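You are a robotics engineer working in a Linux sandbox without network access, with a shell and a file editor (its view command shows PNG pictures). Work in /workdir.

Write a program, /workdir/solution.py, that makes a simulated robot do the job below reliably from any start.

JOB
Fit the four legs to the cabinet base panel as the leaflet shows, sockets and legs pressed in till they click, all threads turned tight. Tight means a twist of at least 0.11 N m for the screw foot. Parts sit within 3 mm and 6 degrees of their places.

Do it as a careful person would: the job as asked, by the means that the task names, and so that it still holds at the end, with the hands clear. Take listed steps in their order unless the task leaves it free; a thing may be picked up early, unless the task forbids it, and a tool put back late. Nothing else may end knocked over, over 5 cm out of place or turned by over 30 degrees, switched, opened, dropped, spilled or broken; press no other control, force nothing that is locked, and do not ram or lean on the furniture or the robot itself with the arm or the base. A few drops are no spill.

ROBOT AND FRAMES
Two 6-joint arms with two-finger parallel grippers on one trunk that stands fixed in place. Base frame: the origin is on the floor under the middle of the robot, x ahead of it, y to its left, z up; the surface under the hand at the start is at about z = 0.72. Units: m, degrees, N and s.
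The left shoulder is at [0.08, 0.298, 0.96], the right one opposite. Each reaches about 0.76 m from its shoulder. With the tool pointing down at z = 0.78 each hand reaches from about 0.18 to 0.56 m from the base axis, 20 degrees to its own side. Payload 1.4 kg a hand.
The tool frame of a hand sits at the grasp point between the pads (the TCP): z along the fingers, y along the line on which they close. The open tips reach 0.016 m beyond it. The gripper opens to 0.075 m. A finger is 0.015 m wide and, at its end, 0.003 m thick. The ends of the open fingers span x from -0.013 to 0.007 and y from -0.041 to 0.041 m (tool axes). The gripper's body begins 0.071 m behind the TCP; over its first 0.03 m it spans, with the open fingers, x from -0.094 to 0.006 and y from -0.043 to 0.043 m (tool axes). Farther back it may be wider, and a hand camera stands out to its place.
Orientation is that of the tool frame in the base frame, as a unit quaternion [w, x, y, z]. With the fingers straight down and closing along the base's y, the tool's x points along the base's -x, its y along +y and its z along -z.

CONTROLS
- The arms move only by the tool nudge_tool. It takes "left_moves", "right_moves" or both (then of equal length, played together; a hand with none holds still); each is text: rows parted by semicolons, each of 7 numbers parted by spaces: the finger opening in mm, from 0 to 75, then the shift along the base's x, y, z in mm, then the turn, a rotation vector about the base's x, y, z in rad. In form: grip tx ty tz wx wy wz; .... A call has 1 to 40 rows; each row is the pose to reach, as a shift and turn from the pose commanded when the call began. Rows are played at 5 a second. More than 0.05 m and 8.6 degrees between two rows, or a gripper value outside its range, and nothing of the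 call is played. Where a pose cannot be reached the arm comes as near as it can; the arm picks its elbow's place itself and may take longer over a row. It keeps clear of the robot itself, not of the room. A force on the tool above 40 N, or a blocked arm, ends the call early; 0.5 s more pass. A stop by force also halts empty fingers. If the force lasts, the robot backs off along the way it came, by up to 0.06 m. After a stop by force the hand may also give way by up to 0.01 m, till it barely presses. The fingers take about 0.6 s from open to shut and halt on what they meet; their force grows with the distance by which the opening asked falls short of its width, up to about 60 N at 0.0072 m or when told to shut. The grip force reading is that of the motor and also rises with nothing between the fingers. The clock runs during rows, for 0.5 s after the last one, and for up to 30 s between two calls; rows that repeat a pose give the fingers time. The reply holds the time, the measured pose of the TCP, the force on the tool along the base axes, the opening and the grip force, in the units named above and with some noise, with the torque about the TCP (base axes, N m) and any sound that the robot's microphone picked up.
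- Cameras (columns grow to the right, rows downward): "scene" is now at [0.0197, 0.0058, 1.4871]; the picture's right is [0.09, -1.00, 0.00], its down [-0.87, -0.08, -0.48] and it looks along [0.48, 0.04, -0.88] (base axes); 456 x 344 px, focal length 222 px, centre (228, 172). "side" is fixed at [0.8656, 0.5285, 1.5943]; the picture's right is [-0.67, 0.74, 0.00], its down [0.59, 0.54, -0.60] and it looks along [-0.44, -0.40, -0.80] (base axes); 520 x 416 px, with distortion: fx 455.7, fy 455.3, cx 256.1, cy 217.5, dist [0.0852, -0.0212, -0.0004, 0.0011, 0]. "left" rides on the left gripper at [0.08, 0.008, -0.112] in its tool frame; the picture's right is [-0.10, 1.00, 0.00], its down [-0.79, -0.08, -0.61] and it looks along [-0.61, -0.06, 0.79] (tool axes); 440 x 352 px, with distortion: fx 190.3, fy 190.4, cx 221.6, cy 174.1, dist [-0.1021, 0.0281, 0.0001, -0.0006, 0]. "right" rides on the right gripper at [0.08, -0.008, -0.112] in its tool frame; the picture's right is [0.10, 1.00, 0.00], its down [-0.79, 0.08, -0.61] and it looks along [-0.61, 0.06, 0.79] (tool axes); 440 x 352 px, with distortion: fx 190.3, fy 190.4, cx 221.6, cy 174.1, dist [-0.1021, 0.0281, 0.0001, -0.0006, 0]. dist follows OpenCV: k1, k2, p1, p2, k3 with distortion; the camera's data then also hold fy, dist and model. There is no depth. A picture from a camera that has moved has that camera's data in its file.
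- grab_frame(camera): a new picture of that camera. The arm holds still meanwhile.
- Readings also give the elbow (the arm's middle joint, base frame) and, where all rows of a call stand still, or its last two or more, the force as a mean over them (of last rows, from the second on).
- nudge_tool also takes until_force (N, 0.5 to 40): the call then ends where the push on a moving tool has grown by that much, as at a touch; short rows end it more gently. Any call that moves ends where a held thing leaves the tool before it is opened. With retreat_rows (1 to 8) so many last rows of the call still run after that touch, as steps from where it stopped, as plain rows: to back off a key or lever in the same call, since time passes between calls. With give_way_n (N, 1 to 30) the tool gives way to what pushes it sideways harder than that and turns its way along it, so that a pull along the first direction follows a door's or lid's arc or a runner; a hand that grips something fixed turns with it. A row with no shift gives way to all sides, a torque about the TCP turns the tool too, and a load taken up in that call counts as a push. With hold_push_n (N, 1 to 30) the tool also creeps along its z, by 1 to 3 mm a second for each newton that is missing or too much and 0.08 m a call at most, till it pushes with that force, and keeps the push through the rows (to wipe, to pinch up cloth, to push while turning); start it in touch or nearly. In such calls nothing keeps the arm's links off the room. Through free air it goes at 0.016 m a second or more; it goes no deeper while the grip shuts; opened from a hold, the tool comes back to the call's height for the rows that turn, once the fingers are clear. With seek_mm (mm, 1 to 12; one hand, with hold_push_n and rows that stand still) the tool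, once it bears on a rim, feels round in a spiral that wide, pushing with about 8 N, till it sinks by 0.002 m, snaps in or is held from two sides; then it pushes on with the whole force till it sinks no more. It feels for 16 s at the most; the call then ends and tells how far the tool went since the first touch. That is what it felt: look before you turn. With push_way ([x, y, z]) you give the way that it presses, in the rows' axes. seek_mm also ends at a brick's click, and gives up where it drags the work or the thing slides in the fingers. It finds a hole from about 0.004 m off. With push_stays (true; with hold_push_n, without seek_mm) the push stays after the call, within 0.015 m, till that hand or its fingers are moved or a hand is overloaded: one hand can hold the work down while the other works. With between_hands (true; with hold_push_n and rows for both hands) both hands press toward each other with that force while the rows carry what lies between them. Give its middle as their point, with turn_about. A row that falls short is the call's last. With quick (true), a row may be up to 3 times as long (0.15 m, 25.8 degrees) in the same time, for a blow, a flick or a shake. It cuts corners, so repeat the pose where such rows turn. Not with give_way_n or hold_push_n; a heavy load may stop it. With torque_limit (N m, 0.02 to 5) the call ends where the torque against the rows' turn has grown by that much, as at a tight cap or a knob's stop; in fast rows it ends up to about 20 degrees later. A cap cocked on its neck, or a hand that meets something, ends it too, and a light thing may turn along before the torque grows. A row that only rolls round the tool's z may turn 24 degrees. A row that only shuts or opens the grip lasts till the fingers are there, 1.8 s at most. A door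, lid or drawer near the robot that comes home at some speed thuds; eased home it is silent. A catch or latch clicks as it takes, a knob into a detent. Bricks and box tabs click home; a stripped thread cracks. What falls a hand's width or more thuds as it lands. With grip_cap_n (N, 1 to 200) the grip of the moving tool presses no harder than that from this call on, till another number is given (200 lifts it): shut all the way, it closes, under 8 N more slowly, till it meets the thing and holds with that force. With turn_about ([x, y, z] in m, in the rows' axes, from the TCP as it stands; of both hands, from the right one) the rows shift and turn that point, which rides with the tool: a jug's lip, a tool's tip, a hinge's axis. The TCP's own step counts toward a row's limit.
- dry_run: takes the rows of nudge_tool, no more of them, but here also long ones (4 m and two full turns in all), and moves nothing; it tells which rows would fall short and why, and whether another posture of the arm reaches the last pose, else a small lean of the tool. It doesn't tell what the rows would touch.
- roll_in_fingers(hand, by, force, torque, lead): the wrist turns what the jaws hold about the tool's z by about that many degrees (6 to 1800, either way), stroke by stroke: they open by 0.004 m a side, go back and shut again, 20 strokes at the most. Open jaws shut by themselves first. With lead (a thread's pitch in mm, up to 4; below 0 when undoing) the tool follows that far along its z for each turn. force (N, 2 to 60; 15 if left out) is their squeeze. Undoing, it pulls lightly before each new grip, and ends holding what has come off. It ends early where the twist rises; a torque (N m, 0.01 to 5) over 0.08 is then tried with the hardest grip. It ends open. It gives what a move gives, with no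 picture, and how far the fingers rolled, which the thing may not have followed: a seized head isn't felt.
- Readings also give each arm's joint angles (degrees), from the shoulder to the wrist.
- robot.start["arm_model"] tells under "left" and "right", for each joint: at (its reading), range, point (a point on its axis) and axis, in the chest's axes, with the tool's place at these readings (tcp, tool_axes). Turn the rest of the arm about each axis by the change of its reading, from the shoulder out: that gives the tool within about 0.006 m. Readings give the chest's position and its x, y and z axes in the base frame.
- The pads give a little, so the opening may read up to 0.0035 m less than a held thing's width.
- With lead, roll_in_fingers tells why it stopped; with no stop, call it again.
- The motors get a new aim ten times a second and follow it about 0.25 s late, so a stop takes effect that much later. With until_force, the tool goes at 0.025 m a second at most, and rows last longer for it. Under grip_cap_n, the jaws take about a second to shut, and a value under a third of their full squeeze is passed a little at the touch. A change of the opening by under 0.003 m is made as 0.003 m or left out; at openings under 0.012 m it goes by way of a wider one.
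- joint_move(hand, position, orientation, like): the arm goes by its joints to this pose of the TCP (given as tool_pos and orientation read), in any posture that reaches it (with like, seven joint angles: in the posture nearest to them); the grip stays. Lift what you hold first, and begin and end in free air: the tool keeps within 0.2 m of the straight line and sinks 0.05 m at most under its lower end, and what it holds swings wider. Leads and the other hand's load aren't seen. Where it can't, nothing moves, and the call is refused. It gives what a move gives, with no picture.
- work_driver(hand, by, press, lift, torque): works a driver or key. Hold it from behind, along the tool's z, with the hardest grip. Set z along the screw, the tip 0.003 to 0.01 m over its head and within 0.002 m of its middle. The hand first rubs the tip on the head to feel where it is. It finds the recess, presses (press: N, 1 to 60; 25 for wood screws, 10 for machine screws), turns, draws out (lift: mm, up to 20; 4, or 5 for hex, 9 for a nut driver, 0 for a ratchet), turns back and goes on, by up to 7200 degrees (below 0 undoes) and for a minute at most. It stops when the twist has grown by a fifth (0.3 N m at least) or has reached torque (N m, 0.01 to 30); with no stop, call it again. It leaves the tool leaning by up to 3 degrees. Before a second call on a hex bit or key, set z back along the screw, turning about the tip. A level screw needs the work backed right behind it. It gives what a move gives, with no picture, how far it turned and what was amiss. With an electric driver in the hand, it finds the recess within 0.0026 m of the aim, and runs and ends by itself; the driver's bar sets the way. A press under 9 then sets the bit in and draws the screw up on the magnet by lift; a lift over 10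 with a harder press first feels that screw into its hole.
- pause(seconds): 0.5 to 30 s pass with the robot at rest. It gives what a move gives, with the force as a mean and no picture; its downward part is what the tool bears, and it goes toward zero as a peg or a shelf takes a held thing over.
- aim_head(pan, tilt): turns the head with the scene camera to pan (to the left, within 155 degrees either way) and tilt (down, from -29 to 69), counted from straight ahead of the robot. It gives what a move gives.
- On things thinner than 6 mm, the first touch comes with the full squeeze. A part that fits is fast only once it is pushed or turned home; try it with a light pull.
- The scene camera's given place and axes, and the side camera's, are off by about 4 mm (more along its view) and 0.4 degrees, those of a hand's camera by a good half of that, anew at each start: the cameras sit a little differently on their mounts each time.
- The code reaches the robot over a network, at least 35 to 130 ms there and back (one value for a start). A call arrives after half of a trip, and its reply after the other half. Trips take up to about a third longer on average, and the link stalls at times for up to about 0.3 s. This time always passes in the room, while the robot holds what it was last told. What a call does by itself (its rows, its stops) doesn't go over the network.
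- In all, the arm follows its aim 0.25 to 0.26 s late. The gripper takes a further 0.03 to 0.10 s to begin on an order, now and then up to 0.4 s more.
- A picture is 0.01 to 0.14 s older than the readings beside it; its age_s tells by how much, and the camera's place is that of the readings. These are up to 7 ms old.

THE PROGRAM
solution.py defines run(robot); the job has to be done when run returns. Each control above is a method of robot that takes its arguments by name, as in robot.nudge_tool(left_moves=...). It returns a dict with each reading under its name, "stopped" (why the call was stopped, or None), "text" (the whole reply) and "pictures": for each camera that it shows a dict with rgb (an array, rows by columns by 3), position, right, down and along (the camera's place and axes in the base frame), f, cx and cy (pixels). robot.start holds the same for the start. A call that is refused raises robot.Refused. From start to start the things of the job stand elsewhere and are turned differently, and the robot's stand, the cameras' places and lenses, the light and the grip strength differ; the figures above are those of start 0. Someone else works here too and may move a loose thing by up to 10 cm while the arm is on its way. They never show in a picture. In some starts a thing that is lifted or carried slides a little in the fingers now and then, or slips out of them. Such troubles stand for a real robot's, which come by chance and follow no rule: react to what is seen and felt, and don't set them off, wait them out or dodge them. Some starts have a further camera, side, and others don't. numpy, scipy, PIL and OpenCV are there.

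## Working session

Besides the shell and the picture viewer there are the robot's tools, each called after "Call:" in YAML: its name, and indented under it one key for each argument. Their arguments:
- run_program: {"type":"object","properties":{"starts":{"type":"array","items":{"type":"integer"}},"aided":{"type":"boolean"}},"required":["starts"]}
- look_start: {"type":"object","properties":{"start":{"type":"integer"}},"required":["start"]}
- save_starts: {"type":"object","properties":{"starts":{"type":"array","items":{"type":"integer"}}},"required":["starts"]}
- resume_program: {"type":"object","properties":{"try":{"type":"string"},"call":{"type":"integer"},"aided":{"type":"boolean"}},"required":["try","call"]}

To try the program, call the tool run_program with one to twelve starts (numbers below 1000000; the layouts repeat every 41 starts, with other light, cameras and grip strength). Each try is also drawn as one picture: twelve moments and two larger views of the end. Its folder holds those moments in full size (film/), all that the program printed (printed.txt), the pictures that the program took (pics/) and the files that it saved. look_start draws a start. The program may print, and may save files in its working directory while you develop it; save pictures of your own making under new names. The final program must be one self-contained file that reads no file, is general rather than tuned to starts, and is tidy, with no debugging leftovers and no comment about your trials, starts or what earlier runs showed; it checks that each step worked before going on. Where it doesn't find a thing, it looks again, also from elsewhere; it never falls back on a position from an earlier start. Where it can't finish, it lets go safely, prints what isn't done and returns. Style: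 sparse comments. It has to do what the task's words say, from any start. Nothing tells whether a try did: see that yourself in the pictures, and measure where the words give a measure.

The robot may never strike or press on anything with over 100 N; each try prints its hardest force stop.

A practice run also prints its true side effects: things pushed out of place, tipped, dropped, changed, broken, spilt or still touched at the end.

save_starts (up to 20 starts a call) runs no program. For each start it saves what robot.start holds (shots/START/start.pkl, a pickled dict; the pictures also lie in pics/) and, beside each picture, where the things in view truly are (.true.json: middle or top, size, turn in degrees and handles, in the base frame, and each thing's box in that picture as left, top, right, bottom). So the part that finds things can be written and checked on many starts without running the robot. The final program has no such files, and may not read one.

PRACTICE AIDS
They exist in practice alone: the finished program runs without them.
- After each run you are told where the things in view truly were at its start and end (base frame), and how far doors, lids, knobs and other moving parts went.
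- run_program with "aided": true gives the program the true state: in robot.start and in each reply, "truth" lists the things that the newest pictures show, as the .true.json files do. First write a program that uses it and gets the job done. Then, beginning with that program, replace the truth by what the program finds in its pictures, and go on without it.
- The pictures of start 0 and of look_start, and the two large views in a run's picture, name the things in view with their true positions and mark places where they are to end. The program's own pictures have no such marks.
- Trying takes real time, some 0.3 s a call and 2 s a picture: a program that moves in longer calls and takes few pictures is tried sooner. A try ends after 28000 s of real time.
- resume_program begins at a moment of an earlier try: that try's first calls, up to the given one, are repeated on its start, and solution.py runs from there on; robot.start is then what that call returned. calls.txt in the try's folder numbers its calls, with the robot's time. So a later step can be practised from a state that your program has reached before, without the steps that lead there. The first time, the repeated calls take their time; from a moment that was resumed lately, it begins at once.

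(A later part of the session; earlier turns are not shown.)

```bash
cd /workdir; cat src/a_geom.py src/b_shapes.py
```

```text
"""Fit four sockets, four legs and four screw feet to the cabinet base panel."""
from copy import copy
from itertools import permutations, product

import cv2
import numpy as np

RAD = np.pi / 180
UP = np.array([0.0, 0.0, 1.0])


# ---------------------------------------------------------------- geometry

def unit(v):
    return v / np.maximum(np.linalg.norm(v, axis=-1, keepdims=True), 1e-12)


def dot(a, b):
    return (a * b).sum(-1)


def turn(w):
    """Rotation matrices of rotation vectors."""
    w = np.asarray(w, float)
    angle = np.linalg.norm(w, axis=-1)[..., None, None]
    k = np.cross(np.eye(3), unit(w)[..., None, :])
    return np.eye(3) + np.sin(angle) * k + (1 - np.cos(angle)) * (k @ k)


def rotvec(R):
    return cv2.Rodrigues(np.ascontiguousarray(R[:3, :3]))[0].ravel()


def frame(R=np.eye(3), p=(0.0, 0.0, 0.0)):
    R, p = np.asarray(R, float), np.asarray(p, float)
    T = np.zeros(np.broadcast_shapes(R.shape[:-2], p.shape[:-1]) + (4, 4))
    T[..., :3, :3], T[..., :3, 3], T[..., 3, 3] = R, p, 1
    return T


def shift(x=0.0, y=0.0, z=0.0):
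    return frame(p=np.stack(np.broadcast_arrays(x, y, z), -1))


def spin(angle, axis=2):
    return frame(turn(np.multiply.outer(angle, np.eye(3)[axis])))


def swing(w, point):
    """Turn by the rotation vector w about a point."""
    R = turn(w)
    return frame(R, point - (R @ np.asarray(point)[..., None])[..., 0])


def inv(T):
    R = np.swapaxes(T[..., :3, :3], -1, -2)
    return frame(R, -(R @ T[..., :3, 3:])[..., 0])


def rotate(T, P):
    return np.asarray(P, float) @ np.swapaxes(T[..., :3, :3], -1, -2)


def carry(T, P):
    P = np.asarray(P, float)
    return rotate(T, P) + (T[..., None, :3, 3] if P.ndim > 1 else T[..., :3, 3])


def nudged(T, x):
    """T shifted by x[:3] and turned in place by x[3:], both in the outer axes."""
    return frame(turn(x[..., 3:]) @ T[..., :3, :3], T[..., :3, 3] + x[..., :3])


def gap(A, B):
    """The six numbers that nudge A onto B."""
    return np.r_[B[:3, 3] - A[:3, 3], rotvec(B[:3, :3] @ A[:3, :3].T)]


def angle_between(a, b):
    return np.arccos(np.clip(dot(unit(a), unit(b)), -1, 1))


def leaning(axis):
    """The least rotation that takes z onto the axis."""
    side = np.cross(UP, axis) + [1e-9, 0, 0]
    return turn(unit(side) * angle_between(UP, axis)[..., None])


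def from_quaternion(q):
    q = unit(np.asarray(q, float))
    return turn(unit(q[1:]) * 2 * np.arctan2(np.linalg.norm(q[1:]), q[0]))


def ring(n):
    a = np.arange(n) * 2 * np.pi / n
    return np.stack([np.cos(a), np.sin(a), 0 * a], 1)


def ball_of_axes(step, most):
    """Directions about step apart, up to the angle most from upright."""
    out = [UP[None]]
    for lean in np.arange(step, most + 1e-6, step):
        around = ring(max(1, round(2 * np.pi * np.sin(lean) / step)))
        out.append(np.sin(lean) * around + np.cos(lean) * UP)
    return np.vstack(out)


class Solid:
    """A cylinder (half has one number) or box (two) between two heights of its own frame."""

    def __init__(self, half, low, high, at=(0.0, 0.0), flare=0.0):
        self.round, self.flare = np.isscalar(half), flare
        self.half = np.array([half, half] if self.round else half, float)
        self.middle = np.array([*at, (low + high) / 2])
        self.size = np.r_[self.half, (high - low) / 2]

    def distance(self, P):
        d = np.abs(P - self.middle)
        if self.round:
            d = np.stack([np.hypot(d[..., 0], d[..., 1]), d[..., 2]], -1) - self.size[1:]
        else:
            d = d - self.size
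        return np.linalg.norm(np.maximum(d, 0), axis=-1) + np.minimum(d.max(-1), 0)

    def hides(self, P, eye, slack=0.0):
        """Whether the solid, shrunk by slack, lies between the points and the eye."""
        o, d, size = P - self.middle, eye - P + 1e-12, self.size - slack
        a, b = (-size - o) / d, (size - o) / d
        near = np.maximum(np.minimum(a, b).max(-1), 0)
        far = np.minimum(np.maximum(a, b).min(-1), 1)
        if self.round:
            o, d = o[..., :2], d[..., :2]
            dd = dot(d, d)
            mid = -dot(o, d) / dd
            reach = mid ** 2 - (dot(o, o) - size[0] ** 2) / dd
            root = np.sqrt(np.maximum(reach, 0))
            near, far = np.maximum(near, mid - root), np.minimum(far, mid + root)
        return near < far

    def corners(self):
        around = ring(16) if self.round else np.array([[1, 1, 0], [1, -1, 0], [-1, -1, 0], [-1, 1, 0]])
        return np.vstack([(around + s * UP) * self.size for s in (-1, 1)]) + self.middle


# ---------------------------------------------------------------- arm model

class Chain:
    """Closed-form kinematics. Joints: heading, shoulder, elbow, pitch, side bend, roll."""

    LIMITS = np.array([[-140, -80, 39, -84, -80, -114], [140, 110, 170, 84, 80, 114]]) * RAD
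    SOFTNESS = np.array([0.24, 0.24, 0.25, 1.9, 2.0, 1.9]) * RAD

    def __init__(self, model, chest):
        point, axis = np.array(model['point']), unit(np.array(model['axis']) + 1e-12)
        at, tcp, axes = np.array(model['at']) * RAD, np.array(model['tcp']), np.array(model['tool_axes'])
        self.base = np.array([point[0, 0], point[0, 1], point[1, 2]]) + chest
        self.offset = np.linalg.norm((point[1] - point[0])[:2])
        upper, fore = point[3] - point[1], point[4] - point[3]
        self.upper, self.fore = np.linalg.norm(upper), np.linalg.norm(fore)
        self.crook = at[3] - angle_between(upper, fore)
        wrist = point[5] + axis[5] * dot(point[6] - point[5], axis[5])
        self.neck = np.linalg.norm(wrist - point[4])
        self.reach = axes @ (tcp - wrist) * [1, 0, 1]

    def forward(self, q):
        """Tool pose, and a point and the axis of each joint."""
        head, shoulder, elbow, pitch, bend, roll = np.moveaxis(q, -1, 0)[..., None]
        out = np.concatenate([np.cos(head), np.sin(head), 0 * head], -1)
        side = np.cross(UP, out)

        def way(a):
            return np.sin(a) * out + np.cos(a) * UP

        s = self.base + self.offset * out
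        e = s + self.upper * way(shoulder)
        f = e + self.fore * way(shoulder + elbow - self.crook)
        d = way(shoulder + elbow + pitch)
        w = f + self.neck * d
        z = np.cos(bend) * d + np.sin(bend) * side
        x0 = np.cross(side, d)
        x = np.cos(roll) * x0 + np.sin(roll) * np.cross(z, x0)
        R = np.stack([x, np.cross(z, x), z], -1)
        points = np.stack([self.base + 0 * s, s, e, f, w, w], -2)
        axes = np.stack([UP + 0 * s, side, side, side, -x0, z], -2)
        return frame(R, w + R @ self.reach), points, axes

    def inverse(self, T):
        R = T[..., :3, :3]
        x, z = R[..., 0], R[..., 2]
        w = T[..., :3, 3] - R @ self.reach - self.base
        out = unit(w * [1, 1, 0])
        side = np.cross(UP, out)
        slope = np.arctan2(-dot(z, out), -z[..., 2]) + np.pi
        r = dot(w, out) - self.offset - self.neck * np.sin(slope)
        h = w[..., 2] - self.neck * np.cos(slope)
        cos = (r * r + h * h - self.upper ** 2 - self.fore ** 2) / (2 * self.upper * self.fore)
        fold = np.arccos(np.clip(cos, -1, 1))
        shoulder = np.arctan2(r, h) - np.arctan2(self.fore * np.sin(fold), self.upper + self.fore * np.cos(fold))
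        elbow = fold + self.crook
        x0 = np.cross(side, np.sin(slope)[..., None] * out + np.cos(slope)[..., None] * UP)
        roll = np.arctan2(dot(x, np.cross(z, x0)), dot(x, x0))
        return np.stack([np.arctan2(w[..., 1], w[..., 0]), shoulder, elbow, slope - shoulder - elbow,
                         np.arcsin(np.clip(dot(z, side), -1, 1)), roll], -1)

    def slack(self, q):
        """Angle to the nearest joint limit; below zero the pose is out of reach."""
        return np.minimum(q - self.LIMITS[0], self.LIMITS[1] - q).min(-1)

    def give(self, q, point):
        """How far each joint yields for each newton with which the hand presses down at a point."""
        _, points, axes = self.forward(q)
        return dot(np.cross(point - points, -UP), axes) * self.SOFTNESS

    def gravity(self, T, points, axes):
        """Rough weight moment at each joint, N m."""
        centres = [(points[..., 1, :] + points[..., 2, :]) / 2, (points[..., 2, :] + points[..., 3, :]) / 2,
                   points[..., 3, :], points[..., 4, :], carry(T, [-0.03, 0, -0.1])]
        moment = 0
        for k, (weight, centre) in enumerate(zip((13, 10, 5, 4, 8), centres)):
            lever = np.cross(centre[..., None, :] - points, -UP)
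            moment = moment + weight * dot(lever, axes) * (np.arange(6) <= k + 1)
        return moment


# ---------------------------------------------------------------- shapes

# How an edge shows: weights of the rise in (grey, red less blue) going outward; zeros for either way.
ANY, DARK_INSIDE, DARK_OUTSIDE, WOOD_INSIDE = (0, 0), (1, 0.7), (-1, 0), (-0.4, -1)


def loop(points, z, cap, hole=False):
    """Samples of a closed rim: place, tangent, the normals of its two faces, and whether it rims a hole."""
    P = points + z * UP
    tangent = unit(np.roll(P, -1, 0) - np.roll(P, 1, 0))
    wall = np.cross(tangent, UP) * (-1 if hole else 1)
    return P, tangent, np.tile(cap * UP, (len(P), 1)), wall, np.full(len(P), hole)


def rounded_box(a, b, corner, step):
    fine = ring(720)[:, :2]
    path = np.sign(fine + 1e-9) * [a - corner, b - corner] + corner * fine
    path = np.vstack([path, path[:1]])
    along = np.r_[0, np.cumsum(np.linalg.norm(np.diff(path, axis=0), axis=1))]
    at = np.linspace(0, along[-1], round(along[-1] / step), endpoint=False)
    return np.stack([np.interp(at, along, path[:, 0]), np.interp(at, along, path[:, 1]), 0 * at], 1)


class Shape:
    """A rigid thing with its origin in the middle of its top face and z up."""

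    def __init__(self, name, solids, rims, outline):
        self.name, self.solids, self.outline = name, solids, outline
        self.rims = [np.concatenate(column) for column in zip(*rims)]
        self.corners = np.vstack([s.corners() for s in solids])
        self.surface = np.vstack([np.linspace(*np.split(s.corners(), 2), int(s.size[2] / 0.008) + 2).reshape(-1, 3) for s in solids])
        self.length = -self.corners[:, 2].min()
        self.middle = -self.length / 2 * UP
        self.radius = np.linalg.norm(self.corners - self.middle, axis=1).max()

    def distance(self, P):
        return np.min([s.distance(P) for s in self.solids], 0)

    def hides(self, P, eye, slack=0.0):
        return np.any([s.hides(P, eye, slack) for s in self.solids], 0)

    def edges(self, eye):
        """Edge samples seen from eye (..., 3): place, tangent, outward direction, style and weight."""
        eye = eye[..., None, :]
        P, tangent, cap, wall, hole = (a + np.zeros(eye.shape[:-2] + a.shape) for a in self.rims)
        top = dot(cap, unit(eye - P)) > 0.08
        seen = np.where(hole > 0, top, top | (dot(wall, eye - P) > 0))
        bulge = wall + cap * (1 - hole[..., None])
        for s in (s for s in self.solids if s.round and s.size[2] > 0.004):
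            n = max(2, round(2 * s.size[2] / 0.0025))
            heights = s.middle + np.outer((np.arange(n) + 0.5) / n * 2 - 1, UP) * s.size
            toward = (eye - s.middle) * [1, 1, 0]
            cos = np.minimum(s.size[0] / np.linalg.norm(toward + 1e-9, axis=-1, keepdims=True), 1)
            for side in (-1, 1):
                out = cos * unit(toward) + side * np.sqrt(1 - cos ** 2) * np.cross(UP, unit(toward)) + 0 * heights
                flank = heights + (s.size[0] + s.flare * (s.middle[2] + s.size[2] - heights[:, 2:])) * out
                P, tangent = np.concatenate([P, flank], -2), np.concatenate([tangent, UP - s.flare * out], -2)
                bulge, hole = np.concatenate([bulge, out], -2), np.concatenate([hole, 0 * out[..., 0]], -1)
                seen = np.concatenate([seen, (cos < 1)[..., 0] & np.ones(n, bool)], -1)
        ray = unit(eye - P)
        across = np.cross(tangent, ray)
        outward = unit(across) * np.where(dot(across, bulge) < 0, -1, 1)[..., None]
        seen &= ~self.hides(P + 0.0004 * outward * (1 - hole[..., None]) + 0.001 * ray, eye, 0.0003)
        rim = (hole == 0) & ~self.hides(P + 0.001 * outward - 0.2 * ray, eye)
        style = np.where((hole > 0)[..., None], DARK_OUTSIDE, np.where(rim[..., None], self.outline, ANY))
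        weight = seen * np.linalg.norm(across, axis=-1) * np.where(rim | (hole > 0), 1, 0.5)
        return P, tangent, outward, style, weight


CUP, CUP_BORE, CUP_DEPTH, PLATE_UNDER, PLATE_WIDTH, DOWEL = 0.0203, 0.0174, 0.0236, 0.0276, 0.0456, 0.016
TUBE, TUBE_BORE, LEG_LENGTH, BEAD = 0.016, 0.0125, 0.085, -0.0505
DISC, DISC_THICK, STEM, STEM_END, FOOT_LENGTH = 0.024, 0.013, 0.0104, 0.0329, 0.034


def make_shapes():
    plate = rounded_box(0.0278, PLATE_WIDTH / 2, 0.0082, 0.0025)
    dowels = [(-DOWEL, 0), (DOWEL, 0)]
    socket = Shape(
        'socket',
        [Solid(CUP, -CUP_DEPTH, 0, flare=0.03), Solid((0.028, 0.018), -PLATE_UNDER, -CUP_DEPTH),
         Solid((0.023, 0.023), -PLATE_UNDER, -CUP_DEPTH)] + [Solid(0.004, -0.038, -PLATE_UNDER, at) for at in dowels],
        [loop(CUP * ring(48), 0, 1), loop(CUP_BORE * ring(40), 0, 1, True), loop(plate, -CUP_DEPTH, 1),
         loop(plate, -PLATE_UNDER, -1)] + [loop(0.004 * ring(10) + [*at, 0], -0.038, -1) for at in dowels],
        DARK_INSIDE)
    leg = Shape(
        'leg', [Solid(TUBE, -LEG_LENGTH, 0)],
        [loop(TUBE * ring(38), 0, 1), loop(TUBE_BORE * ring(30), 0, 1, True), loop(TUBE * ring(38), -LEG_LENGTH, -1)],
        ANY)
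    lobes = ring(60) * (DISC - 0.0004 - 0.0012 * np.abs(np.sin(np.arange(60) * np.pi / 5)))[:, None]
    foot = Shape(
        'foot',
        [Solid(DISC - 0.001, -DISC_THICK, 0), Solid(STEM, -STEM_END, -DISC_THICK), Solid(0.008, -FOOT_LENGTH, -STEM_END)],
        [loop(lobes, 0, 1), loop(lobes, -DISC_THICK, -1), loop(0.0095 * ring(28), -STEM_END, -1),
         loop(0.008 * ring(24), -FOOT_LENGTH, -1)],
        DARK_INSIDE)
    return socket, leg, foot


SOCKET, LEG, FOOT = make_shapes()


class Slab(Shape):
    """The panel or a parts board, with pairs of dowel holes around the given seats."""

    def __init__(self, name, half, thick, seats, outline):
        self.half, self.seats = np.array(half), np.array([[*s, 0] for s in seats])
        holes = [loop(0.004 * ring(8) + seat + [d, 0, 0], 0, 1, True) for seat in self.seats for d in (-DOWEL, DOWEL)]
        super().__init__(name, [Solid(half, -thick, 0)], [loop(rounded_box(*half, 0.0002, 0.006), 0, 1)] + holes, outline)

    def edges(self, eye):
        P, tangent, _, wall, hole = self.rims
        style = np.where(hole[:, None], DARK_OUTSIDE, self.outline)
        straight = np.abs(tangent).max(1) > 0.999
        return P, tangent, wall, style, (hole | straight) * 1.0


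PANEL = Slab('panel', (0.18, 0.11), 0.018, [(x, y) for x in (-0.13, 0.13) for y in (-0.062, 0.062)], DARK_OUTSIDE)
BOARD = Slab('board', (0.08, 0.13), 0.027, [(-0.04, -0.088), (0.04, -0.088)], WOOD_INSIDE)
BOARD_SLOTS = [(shape, shift(x, y, z)) for x in (-0.04, 0.04)
               for shape, y, z in ((SOCKET, -0.088, PLATE_UNDER), (FOOT, 0, 0.014), (LEG, 0.088, 0.063))]
HOLE = {SOCKET: 0.0, LEG: 0.019, FOOT: 0.013}

# In the leaflet's order: a part's top over the panel once it is set in, and how deep it has gone in by then.
SET_HEIGHT = {SOCKET: 0.028, LEG: 0.090, FOOT: 0.113}
ENTRY = {SOCKET: 0.0104, LEG: 0.023, FOOT: 0.011}
WIDTH = {SOCKET: 2 * CUP, LEG: 2 * TUBE, FOOT: 2 * DISC}
LEAD, THREAD_TURNS = 0.003, 3

# A finger in slices, tool axes: z, x of its near and far edge, thickness.
FINGER = np.array([[0.016, 0.004, -0.008, 0.003], [0.004, 0.004, -0.018, 0.006], [-0.010, 0.004, -0.029, 0.011],
                   [-0.047, 0.004, -0.062, 0.025], [-0.060, 0.004, -0.088, 0.027]])


def finger_edges(opening):
    """The outer and inner outline of both fingers as the hand's camera sees them, in the tool frame."""
    lines = (([5, 4.1, 14], [5, 7.0, -2], 8, 1), ([5, 5.5, -2], [5, 20.9, -40], 16, 1), ([-8, 0.1, 14], [-50, 2.1, -35], 20, -1))
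    edges = []
    for side in (-1, 1):
        for first, last, n, outward in lines:
            P = (np.linspace(first, last, n) / 1000 + [0, opening / 2, 0]) * [1, side, 1]
            edges.append((P, unit(np.gradient(P, axis=0)), np.tile([0, outward * side, 0], (n, 1)),
                          np.tile(DARK_INSIDE, (n, 1)), np.ones(n)))
    return [np.concatenate(column) for column in zip(*edges)]


def finger_slices(opening, side, slices=FINGER):
    return np.array([[[x, side * (opening / 2 + y), z] for x in (near, far) for y in (0, thick)]
                     for z, near, far, thick in slices])


def hand_points(opening):
    """Points that outline the fingers, the hand's body, its camera and the wrist."""
    zs = np.array([0.016, 0.010, 0.004, -0.004, -0.012, -0.022, -0.034, -0.047, -0.060])
    slices = np.stack([np.interp(-zs, -FINGER[:, 0], FINGER[:, k]) for k in range(4)], 1)
    fingers = np.vstack([finger_slices(opening, side, slices) for side in (-1, 1)])
    between = [fingers[:, :2] * f + fingers[:, 2:] * (1 - f) for f in (0.33, 0.67)]
    body = [[x, y, z] for x in (0.006, -0.025, -0.06, -0.094) for y in (-0.05, -0.017, 0.017, 0.05) for z in (-0.06, -0.09)]
    camera = [[x, y, z] for x in (0.066, 0.104) for y in (-0.024, 0, 0.024) for z in (-0.102, -0.14)] + [[0.035, 0, -0.115]]
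    wrist = [0.04 * ring(8) + [-0.044, 0, z] for z in (-0.12, -0.16, -0.2)] + [0.045 * ring(6) + [-0.085, 0, -0.14]]
    return np.vstack([a.reshape(-1, 3) for a in (fingers, *between)] + [body, camera] + wrist)


class Body:
    def __init__(self, shape, pose):
        self.shape, self.pose = shape, pose

    @property
    def middle(self):
        return carry(self.pose, self.shape.middle)

    @property
    def axis(self):
        return self.pose[:3, 2]

    @property
    def plumb(self):
        return abs(self.axis[2]) > np.cos(0.6 * RAD)

    @property
    def surface(self):
        return carry(self.pose, self.shape.surface)

    def distance(self, P):
        T = self.pose
        return self.shape.distance((P - T[:3, 3]) @ T[:3, :3])

    def hides(self, P, eye, slack=0.0):
        T = self.pose
        return self.shape.hides((P - T[:3, 3]) @ T[:3, :3], (eye - T[:3, 3]) @ T[:3, :3], slack)

    def edges(self, eye):
        T = self.pose
        P, tangent, outward, style, weight = self.shape.edges(carry(inv(T), eye))
        seen = weight > 0.1
        return carry(T, P[seen]), rotate(T, tangent[seen]), rotate(T, outward[seen]), style[seen], weight[seen]


class Part(Body):
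    """A body whose pose follows the slab that it rides on, or else the table."""

    def __init__(self, shape, pose, calibration, slab=None, seat=None):
        self.calibration, self.slab, self.seat = calibration, slab, seat
        self.turned, self.fast = 0.0, False
        super().__init__(shape, pose)

    @property
    def base(self):
        return shift(z=self.calibration.table) if self.slab is None else self.calibration.slab(self.slab).pose

    @property
    def pose(self):
        return self.base @ self.local

    @pose.setter
    def pose(self, pose):
        self.local = inv(self.base) @ pose
```

```bash
cd /workdir; cat src/c_view.py src/d_calib.py
```

```text
# ---------------------------------------------------------------- pictures

def camera_pose(picture):
    U, _, V = np.linalg.svd(np.array([picture['right'], picture['down'], picture['along']], float).T)
    return frame(U @ V, picture['position'])


def sample(image, q):
    flat = q.reshape(-1, q.shape[-2], 2).astype(np.float32)
    out = cv2.remap(image, flat[..., 0], flat[..., 1], cv2.INTER_CUBIC, borderMode=cv2.BORDER_REPLICATE)
    return out.reshape(q.shape[:-1] + image.shape[2:])


class View:
    """A picture with its camera's pose and the part of it that the gripper leaves free."""

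    def __init__(self, picture):
        self.rgb = np.asarray(picture['rgb'], np.float32)[..., :3]
        self.grey = self.rgb.mean(2)
        self.tones = np.dstack([self.grey, self.rgb[..., 0] - self.rgb[..., 2]])
        self.focal = np.array([picture['f'], picture.get('fy', picture['f'])], float)
        self.centre = np.array([picture['cx'], picture['cy']], float)
        self.dist = np.array(picture.get('dist', np.zeros(5)), float)
        self.pose = camera_pose(picture)
        self.free = np.zeros(self.grey.shape, np.uint8)
        self.free[3:-3, 3:-3] = 1
        self.held = []

    @property
    def eye(self):
        return self.pose[:3, 3]

    def pixels(self, P):
        c = (P - self.eye) @ self.pose[:3, :3]
        x, y = np.moveaxis(np.clip(c[..., :2] / np.maximum(c[..., 2:], 1e-3), -5, 5), -1, 0)
        k1, k2, p1, p2, k3 = self.dist
        r2 = x * x + y * y
        f = 1 + r2 * (k1 + r2 * (k2 + r2 * k3))
        return np.stack([x * f + 2 * p1 * x * y + p2 * (r2 + 2 * x * x),
                         y * f + 2 * p2 * x * y + p1 * (r2 + 2 * y * y)], -1) * self.focal + self.centre

    def shows(self, q):
        u, v = np.moveaxis(np.clip(np.round(q), 0, np.array(self.free.shape[::-1]) - 1).astype(int), -1, 0)
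        return self.free[v, u] > 0

    def on_level(self, q, z):
        """Where the rays of these pixels meet a level plane."""
        K = np.array([[self.focal[0], 0, self.centre[0]], [0, self.focal[1], self.centre[1]], [0, 0, 1]])
        flat = cv2.undistortPoints(np.asarray(q, float).reshape(-1, 1, 2), K, self.dist)[:, 0]
        ray = rotate(self.pose, np.c_[flat, np.ones(len(flat))])
        return self.eye + ray * (z - self.eye[2]) / np.minimum(ray[:, 2:], -1e-3)

    def cover(self, hulls):
        """Mask of the convex hulls of groups of points."""
        mask = np.zeros_like(self.free)
        for P in hulls:
            cv2.fillConvexPoly(mask, cv2.convexHull(np.round(self.pixels(P) * 8).astype(np.int32)), 1, shift=3)
        return mask

    def cover_body(self, body):
        return self.cover([carry(body.pose, s.corners()) for s in body.shape.solids])

    def block_gripper(self, tool, opening):
        hulls = [np.array([[x, y, z] for x in (0.004, -0.094) for y in (-0.052, 0.052) for z in (-0.056, -0.1)])]
        for side in (-1, 1):
            slices = finger_slices(opening, side)
            hulls += [np.vstack(pair) for pair in zip(slices, slices[1:])]
        mask = self.cover([carry(tool, P) for P in hulls])
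        mask[np.flatnonzero(mask.any(1)).max() - 40:] = 1
        self.free[cv2.dilate(mask, np.ones((5, 5), np.uint8)) > 0] = 0

    def from_above(self, middle):
        """The view redrawn around a point as if its camera looked straight down, a millimetre to the pixel."""
        steps = np.arange(-140, 140) / 1000
        q = self.pixels(middle + np.stack(np.meshgrid(steps, -steps, 0), -1)[:, :, 0])
        x, y, z = 1000 * (self.eye - middle)
        view = View(dict(rgb=sample(self.rgb, q), f=z, cx=140 + x, cy=140 - y,
                         position=self.eye, right=[1, 0, 0], down=[0, -1, 0], along=-UP))
        view.free, view.held = self.shows(q), self.held
        view.maps = edge_maps(view)[:, ::2, ::2]
        return view

    def normals(self, P, tangent, outward):
        q = self.pixels(P)
        n = unit(self.pixels(P + 1e-4 * tangent) - q)[..., ::-1] * [1, -1]
        return q, n * np.where(dot(self.pixels(P + 1e-4 * outward) - q, n) < 0, -1, 1)[..., None]

    def visible(self, edges, others):
        keep = self.shows(self.pixels(edges[0]))
        for body in others + self.held:
            keep &= ~body.hides(edges[0] + 0.003 * unit(self.eye - edges[0]), self.eye, -0.0005)
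        return [a[keep] for a in edges]

    def match(self, edges, reach):
        """Look across each model edge for the one in the picture."""
        P, tangent, outward, style, weight = edges
        if not len(P):
            return Match(self, P, P[:, :2], P[:, :2], weight, weight)
        q, n = self.normals(P, tangent, outward)
        step = 0.25 if reach < 5 else 0.75
        span = round(0.75 / step)
        offsets = np.arange(-round(reach / step) - span, round(reach / step) + span + 1) * step
        line = q[:, None] + n[:, None] * offsets[:, None]
        along = (n[:, ::-1] * [1, -1])[:, None]
        profile = sum(sample(self.tones, line + k * along) for k in (-1, 0, 1)) / 3
        rise, offsets = profile[:, 2 * span:] - profile[:, :-2 * span], offsets[span:-span]
        rise = np.where(style.any(1)[:, None], dot(rise, style[:, None]), 2 * np.linalg.norm(rise, axis=-1))
        rise = rise / (2 + 0.02 * profile[:, span:-span, 0].min(1, keepdims=True))
        inner = rise[:, 1:-1]
        peak = (inner >= rise[:, :-2]) & (inner >= rise[:, 2:]) & self.shows(line[:, span + 1:-span - 1])
        merit = peak * np.sqrt(np.maximum(inner, 0)) * (1 - 0.5 * (offsets[1:-1] / reach) ** 2)
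        rows, best = np.arange(len(P)), merit.argmax(1) + 1
        a, b, c = (rise[rows, best + k] for k in (-1, 0, 1))
        found = offsets[best] + step * np.clip(0.5 * (a - c) / np.minimum(a - 2 * b + c, -1e-6), -1, 1)
        strength = (merit.max(1) > 0) * np.clip(b / 2 - 0.3, 0, 1)
        return Match(self, P, n, q + n * found[:, None], weight, strength)


class Match:
    def __init__(self, view, P, normal, target, weight, strength):
        self.view, self.P, self.normal, self.target = view, P, normal, target
        self.weight, self.strength = weight, strength

    def misses(self, P):
        return dot(self.view.pixels(P) - self.target, self.normal)

    def linear(self, P, pivot, scale):
        """Misses in pixels, their slopes for a nudge of the points about the pivot, and robust weights."""
        miss = self.misses(P)
        slope = np.stack([self.misses(P + 1e-5 * e) - miss for e in np.eye(3)], 1) / 1e-5
        weight = self.weight * self.strength / (1 + (miss / scale) ** 2) ** 2
        return miss, np.c_[slope, np.cross(P - pivot, slope)], weight

    def unswollen(self, P, pivot, scale):
        """The same, allowing for an outline that shows a little wider or narrower all round."""
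        miss, J, w = self.linear(P, pivot, scale)
        part = (1 - (1 + w.sum() * (SWELL / EDGE_NOISE) ** 2) ** -0.5) * w / (w.sum() + 1e-9)
        return miss - part @ miss, J - part @ J, w

    def support(self, scale=0.8):
        """Summed weight of the samples that lie on an edge, and of all of them."""
        on = self.strength * np.exp(-0.5 * (self.misses(self.P) / scale) ** 2)
        return np.array([dot(self.weight, on), self.weight.sum()])


EDGE_NOISE, SWELL = 0.9, 0.3


def close_to(guess, across, height, tilt, spun=3 * RAD):
    return lambda pose: gap(guess, pose) / [across, across, height, tilt, tilt, spun]


def fit_body(body, views, others, prior=None, reaches=(4, 3, 2, 2)):
    """Move the body onto its edges in the views. prior(pose) gives misses in units of their spread."""
    prior = prior or close_to(body.pose, 0.01, 0.01, 20 * RAD, 40 * RAD)
    for reach in reaches:
        matches = [v.match(v.visible(body.edges(v.eye), others), reach) for v in views]
        local = [carry(inv(body.pose), m.P) for m in matches]
        for scale in (reach / 1.5, reach / 2.5):
            miss = prior(body.pose)
            J = np.stack([prior(nudged(body.pose, 1e-5 * e)) - miss for e in np.eye(6)], 1) / 1e-5
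            H, g = J.T @ J + np.diag([1e3] * 3 + [3] * 3), J.T @ miss
            for m, P in zip(matches, local):
                miss, J, w = m.unswollen(carry(body.pose, P), body.pose[:3, 3], scale)
                H, g = H + J.T @ (J * w[:, None]) / EDGE_NOISE ** 2, g + J.T @ (w * miss) / EDGE_NOISE ** 2
            body.pose = nudged(body.pose, -np.linalg.solve(H, g))
    return support(body, views, others)


def support(body, views, others):
    return sum(v.match(v.visible(body.edges(v.eye), others), 2).support() for v in views)


def share(held):
    """The part of an outline that was found, given its support."""
    return held[0] / max(held[1], 20)


def true_mount(picture, mount, opening):
    """The camera's pose in the tool frame, corrected by where it sees the fingers."""
    view, (P, *rest) = View(picture), finger_edges(opening)
    view.pose, offset = mount, np.zeros(3)
    for reach in (10, 7, 4, 3, 2):
        match = view.match([P + offset] + rest, reach)
        for scale in (reach / 1.5, reach / 3):
            miss, J, w = match.linear(P + offset, offset, scale)
            J = J[:, :3]
            offset -= np.linalg.solve(J.T @ (J * w[:, None]) + np.eye(3) / 0.004 ** 2, J.T @ (w * miss) + offset / 0.004 ** 2)
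    return shift(*-offset) @ mount


def edge_maps(view):
    """For 16 directions, how well each pixel passes for a sharp signed edge, then for one of either sign."""
    fine, coarse = (np.array(np.gradient(cv2.GaussianBlur(view.tones, (0, 0), size), axis=(1, 0))) for size in (1.1, 3.5))
    slope = np.sqrt((fine ** 2 + coarse ** 2).sum((0, 3)) + (0.4 + 0.004 * view.grey) ** 2)
    rise = np.tensordot(ring(16)[:, :2], fine, 1) / slope[..., None]
    maps = np.vstack([np.maximum(rise[..., 0], 0), np.linalg.norm(rise, axis=-1)]) ** 4 - 0.15
    return (maps * view.free).astype(np.float32)


def edge_scores(shape, poses, view, others, middle, places):
    """How well each pose fits the edges in a view from above, when its middle is slid to each of the places."""
    slide = np.round((view.pixels(places) - view.pixels(middle)) / 2).astype(int)
    low, size = slide.min(0), np.ptp(slide, axis=0) + 1
    edges = shape.edges(carry(inv(poses), view.eye))
    count = edges[-1].shape[1]
    best = np.argsort(-edges[-1] * (1 + np.arange(count) % 2), 1)[:, :count // 2]
    P, tangent, outward, style, weight = (a[np.arange(len(poses))[:, None], best] for a in edges)
    P = carry(poses, P)
    q, n = view.normals(P, rotate(poses, tangent), rotate(poses, outward))
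    for body in others + view.held:
        if body.distance(middle) < 0.08:
            weight = weight * ~body.hides(P, view.eye, 0.004)
    heading = np.arctan2(n[..., 1], n[..., 0]) + np.pi * (style[..., 0] < 0)
    kind = np.round(heading / (np.pi / 8)).astype(int) % 16 + 16 * ~style.any(-1)
    pad = 40 + int(np.abs(slide).max())
    windows = np.lib.stride_tricks.sliding_window_view(np.pad(view.maps, ((0, 0), (pad, pad), (pad, pad))), size[::-1], (1, 2))
    at = np.clip(np.round(q / 2).astype(int) + low + pad, 0, np.array(windows.shape[2:0:-1]) - 1)
    index = (slide[:, 1] - low[1]) * size[0] + slide[:, 0] - low[0]
    return np.array([(w @ windows[kind[i], at[i, :, 1], at[i, :, 0]].reshape(len(w), -1))[index]
                     for i, w in enumerate(weight.astype(np.float32))])


def search_body(shape, rotations, views, others, middle, extent, keep):
    """Try the shape in all these rotations with its middle around a point; the best distinct poses."""
    steps = [np.arange(-e, e + 1e-6, 0.002) for e in extent]
    places = middle + np.stack(np.meshgrid(*steps), -1).reshape(-1, 3)
    poses, scores = frame(rotations, middle - rotations @ shape.middle), np.zeros(len(rotations))
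    for batch in np.array_split(np.arange(len(poses)), len(poses) // 200 + 1):
        total = sum(edge_scores(shape, poses[batch], view, others, middle, places) for view in views)
        poses[batch, :3, 3] += places[total.argmax(1)] - middle
        scores[batch] = total.max(1)
    found = []
    for i in np.argsort(-scores):
        if all(unlike(shape, poses[i], other.pose) for other in found):
            found.append(Body(shape, poses[i]))
        if len(found) == keep:
            break
    return found


def unlike(shape, A, B, distance=0.008, angle=20 * RAD):
    twisted = shape is SOCKET and abs(dot(A[:3, 0], B[:3, 0])) < np.cos(1.3 * angle)
    return twisted or np.linalg.norm(A[:3, 3] - B[:3, 3]) > distance or angle_between(A[:3, 2], B[:3, 2]) > angle


# ---------------------------------------------------------------- calibration

class Calibration:
    """One Gaussian estimate of the table's height, the three slabs' places and the errors of head and arms.

    An arm's error is: mount (6), joint offsets (6), sag (6), tool (6) and a rest that fades as it moves (6).
    """

    HEAD, ARMS = slice(10, 16), {'left': slice(16, 46), 'right': slice(46, 76)}
    REST = np.repeat([0.001, 0.2 * RAD], 3)
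    SHAPES = (PANEL, BOARD, BOARD)

    def __init__(self, table):
        arm = np.diag(np.r_[np.repeat([0.004, 0.7 * RAD], 3), np.array([0.5, 0.6, 0.7, 3.5, 2.5, 3]) * RAD,
                            np.array([0.03, 0.05, 0.1, 0.3, 0.3, 0.2]) * RAD, np.repeat([0.0015, 0.3 * RAD], 3), self.REST])
        # With the hand pointing down the fingertips read about right, so the mount makes up for the wrist's offsets.
        arm[:2] += np.array([[0.245, 0, 0], [0, -0.1, -0.045]]) @ arm[9:12]
        self.x, self.cov = np.zeros(76), np.diag(np.r_[0.002, np.zeros(9), np.repeat([0.005, 0.4 * RAD], 3), np.zeros(60)] ** 2)
        for k in self.ARMS.values():
            self.x[k][12:18], self.cov[k, k] = np.array([0, 0.02, 0.07, 0.35, 0.25, 0]) * RAD, arm @ arm.T
        self.x[0] = table
        self.known = [False] * 3

    @property
    def table(self):
        return self.x[0]

    def slab(self, i):
        x, y, yaw = self.x[1 + 3 * i:4 + 3 * i]
        c, s, z = np.cos(yaw), np.sin(yaw), self.table + self.SHAPES[i].length
        return Body(self.SHAPES[i], np.array([[c, -s, 0, x], [s, c, 0, y], [0, 0, 1, z], [0, 0, 0, 1]]))

    def slabs(self):
        return [self.slab(i) for i in range(3) if self.known[i]]

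    def loosen(self, i, distance, angle):
        k = np.arange(1 + 3 * i, 4 + 3 * i)
        self.cov[k, k] += np.array([distance, distance, angle]) ** 2

    def place_slab(self, i, place):
        if i == 0 and self.known[0]:
            place[2] += np.pi * round((self.x[3] - place[2]) / np.pi)
        self.x[1 + 3 * i:4 + 3 * i], self.known[i] = place, True
        self.loosen(i, 0.008, 3 * RAD)

    def forget(self):
        """Start again from the first doubts about head and arms."""
        fresh = Calibration(self.table)
        self.x[self.HEAD.start:], self.cov = fresh.x[self.HEAD.start:], fresh.cov
        for i in np.flatnonzero(self.known):
            self.loosen(i, 0.008, 3 * RAD)

    def fade(self, side, travel):
        k = np.arange(self.ARMS[side].stop - 6, self.ARMS[side].stop)
        keep = np.exp(-travel / 0.15)
        self.x[k] *= keep
        self.cov[k] *= keep
        self.cov[:, k] *= keep
        self.cov[k, k] += (1 - keep ** 2) * self.REST ** 2

    def jolt(self, side, times=2):
        """Allow for the arm having been bent by a load."""
        k = np.arange(self.ARMS[side].stop - 6, self.ARMS[side].stop)
        self.cov[k, k] += (times * self.REST) ** 2

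    def true_pose(self, side, chain, read):
        e = self.x[self.ARMS[side]]
        _, points, axes = chain.forward(chain.inverse(read))
        slip = e[6:12] + e[12:18] * chain.gravity(read, points, axes)
        links = swing(axes * slip[..., None], points)
        T = read @ nudged(np.eye(4), e[18:24])
        for i in range(5, -1, -1):
            T = links[..., i, :, :] @ T
        return nudged(shift(*e[:3]) @ swing(e[3:6], chain.base) @ T, e[24:])

    def read_pose(self, side, chain, true):
        read = true
        for _ in range(3):
            read = true @ inv(self.true_pose(side, chain, read)) @ read
        return read

    def arm_slopes(self, side, chain, read, pivot):
        """How the state nudges the hand about the pivot."""
        def about(points, axes):
            return np.c_[np.cross(axes, pivot - points), axes].T

        _, points, axes = chain.forward(chain.inverse(read))
        R, p, eye, slide = read[:3, :3].T, read[:3, 3], np.eye(3), np.eye(6)[:, :3]
        joints = about(points, axes)
        slopes = np.zeros((6, 76))
        slopes[:, self.ARMS[side]] = np.c_[slide, about(chain.base, eye), joints, joints * chain.gravity(read, points, axes),
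                                           slide @ R.T, about(p, R), slide, about(p, eye)]
        return slopes

    def absorb(self, view, locate, slopes, others):
        """Fit the slabs, with the parts seated on the panel, in a view that locate() poses. Gives each slab's support."""
        def slab_slopes(i):
            moves = np.zeros((6, 76))
            moves[2, 0] = moves[0, 1 + 3 * i] = moves[1, 2 + 3 * i] = moves[5, 3 + 3 * i] = 1
            moves[:3, 3 + 3 * i] = np.cross(UP, pivot - self.slab(i).pose[:3, 3])
            return moves - slopes

        def matched(i, reach):
            pose = self.slab(i).pose
            edges = view.visible(self.slab(i).edges(view.eye), others + [self.slab(k) for k in used if k != i])
            if reach > 5:
                edges = [a[np.abs(carry(inv(pose), edges[0])[:, :2] / self.SHAPES[i].half).max(1) > 0.99] for a in edges]
            if i == 0:
                moved = pose @ inv(panel.pose)
                more = [(carry(moved, P), tangent, outward, style, 0.4 * weight) for P, tangent, outward, style, weight in riders]
                edges = [np.concatenate(column) for column in zip(edges, *more)]
            return view.match(edges, reach)

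        def descend(start, reaches):
            self.x = start
            for reach in reaches:
                locate()
                matches = {i: matched(i, reach) for i in used}
                local = {i: carry(inv(self.slab(i).pose), matches[i].P) for i in used}
                for scale in (reach / 2, reach / 4):
                    H, g = np.zeros((76, 76)), np.zeros(76)
                    for i, m in matches.items():
                        miss, J, w = m.linear(carry(self.slab(i).pose, local[i]), pivot, scale)
                        J, w = J @ slab_slopes(i), w / max(EDGE_NOISE, scale) ** 2
                        H, g = H + J.T @ (J * w[:, None]), g + J.T @ (w * (J @ (self.x - prior) - miss))
                    cov = np.linalg.solve(np.eye(76) + self.cov @ H, self.cov)
                    self.x = prior + cov @ g
                    locate()
            held = {i: matched(i, 2).support() for i in used}
            return sum(held.values()), held, self.x, (cov + cov.T) / 2

        prior, pivot, panel = self.x.copy(), view.eye.copy(), self.slab(0)
        riders = [view.visible(part.edges(view.eye), [panel] + [other for other in others if other is not part])
                  for part in others if part.seat is not None]
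        used = [i for i in range(3) if self.known[i]]
        doubt = {}
        for i in used:
            m = matched(i, 2)
            J = m.linear(m.P, pivot, 1)[1] @ slab_slopes(i)
            if len(J) > 10:
                doubt[i] = np.sqrt(np.percentile(dot(J @ self.cov, J), 80))
        used = list(doubt)
        while used:
            widest = np.clip(3 * max(doubt[i] for i in used), 3, 27)
            reaches = [r for r in widest * 0.6 ** np.arange(6) if r > 2.5] + [2, 2]
            best = descend(prior, reaches)
            for k in range(12 if widest > 6 else 4):
                if best[0][0] < 0.7 * best[0][1]:
                    guess = np.random.default_rng(k).multivariate_normal(prior, (1 + k % 3) * self.cov, check_valid='ignore')
                    best = max(best, descend(guess, reaches), key=lambda b: b[0][0])
            found = {i: on / (total + 1e-6) for i, (on, total) in best[1].items()}
            worst = min(used, key=found.get)
            if found[worst] > 0.45 and best[0][0] > 0.62 * best[0][1]:
                self.x, self.cov = best[2:]
                locate()
                return {i: best[1].get(i, doubt[i]) for i in doubt}
            used.remove(worst)
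            doubt[worst] = best[1][worst]
        self.x = prior
        locate()
        return doubt


def find_slabs(view, table):
    """Place and heading of the panel and the two boards in a picture of the whole table."""
    def best(shape, tone, taken):
        cell, centre = 0.004, np.array([0.48, 0.0])
        grid = np.stack(np.meshgrid(*[np.arange(-0.8, 0.8, cell)] * 2, indexing='ij'), -1)
        a, b = np.round(shape.half / cell).astype(int)
        found = (-np.inf, None)
        for yaw in np.arange(0, 180, 3) * RAD:
            P = grid @ turn(yaw * UP)[:2, :2].T + centre
            top = sample(tone, view.pixels(np.dstack([P, np.full(P.shape[:2], table + shape.length)])))
            along = [cv2.blur(top, (2 * b - 3, 2)), cv2.blur(top, (2, 2 * a - 3))]
            sides = np.array([np.roll(along[k], -s * (h - 2), k) - np.roll(along[k], -s * (h + 2), k)
                              for k, h in enumerate((a, b)) for s in (-1, 1)])
            score = np.sqrt(np.maximum(sides, 0)).sum(0) + 0.05 * cv2.blur(top, (2 * b, 2 * a))
            score[(np.abs(P - centre) > [0.22, 0.66]).any(-1)] = -np.inf
            for place in taken:
                score[np.linalg.norm(P - place[:2], axis=-1) < 0.17] = -np.inf
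            k = np.unravel_index(score.argmax(), score.shape)
            found = max(found, (score[k], np.r_[P[k], yaw]), key=lambda f: f[0])
        return found[1]

    colour = view.rgb.max(2) - view.rgb.min(2)
    places = [best(PANEL, view.grey - colour, [])]
    for _ in range(2):
        place = best(BOARD, view.tones[..., 1], places)
        if dot(place[:2] - places[0][:2], np.array([-np.sin(place[2]), np.cos(place[2])])) < 0:
            place[2] += np.pi
        places.append(place)
    return places[:1] + sorted(places[1:], key=lambda place: -place[1])
```

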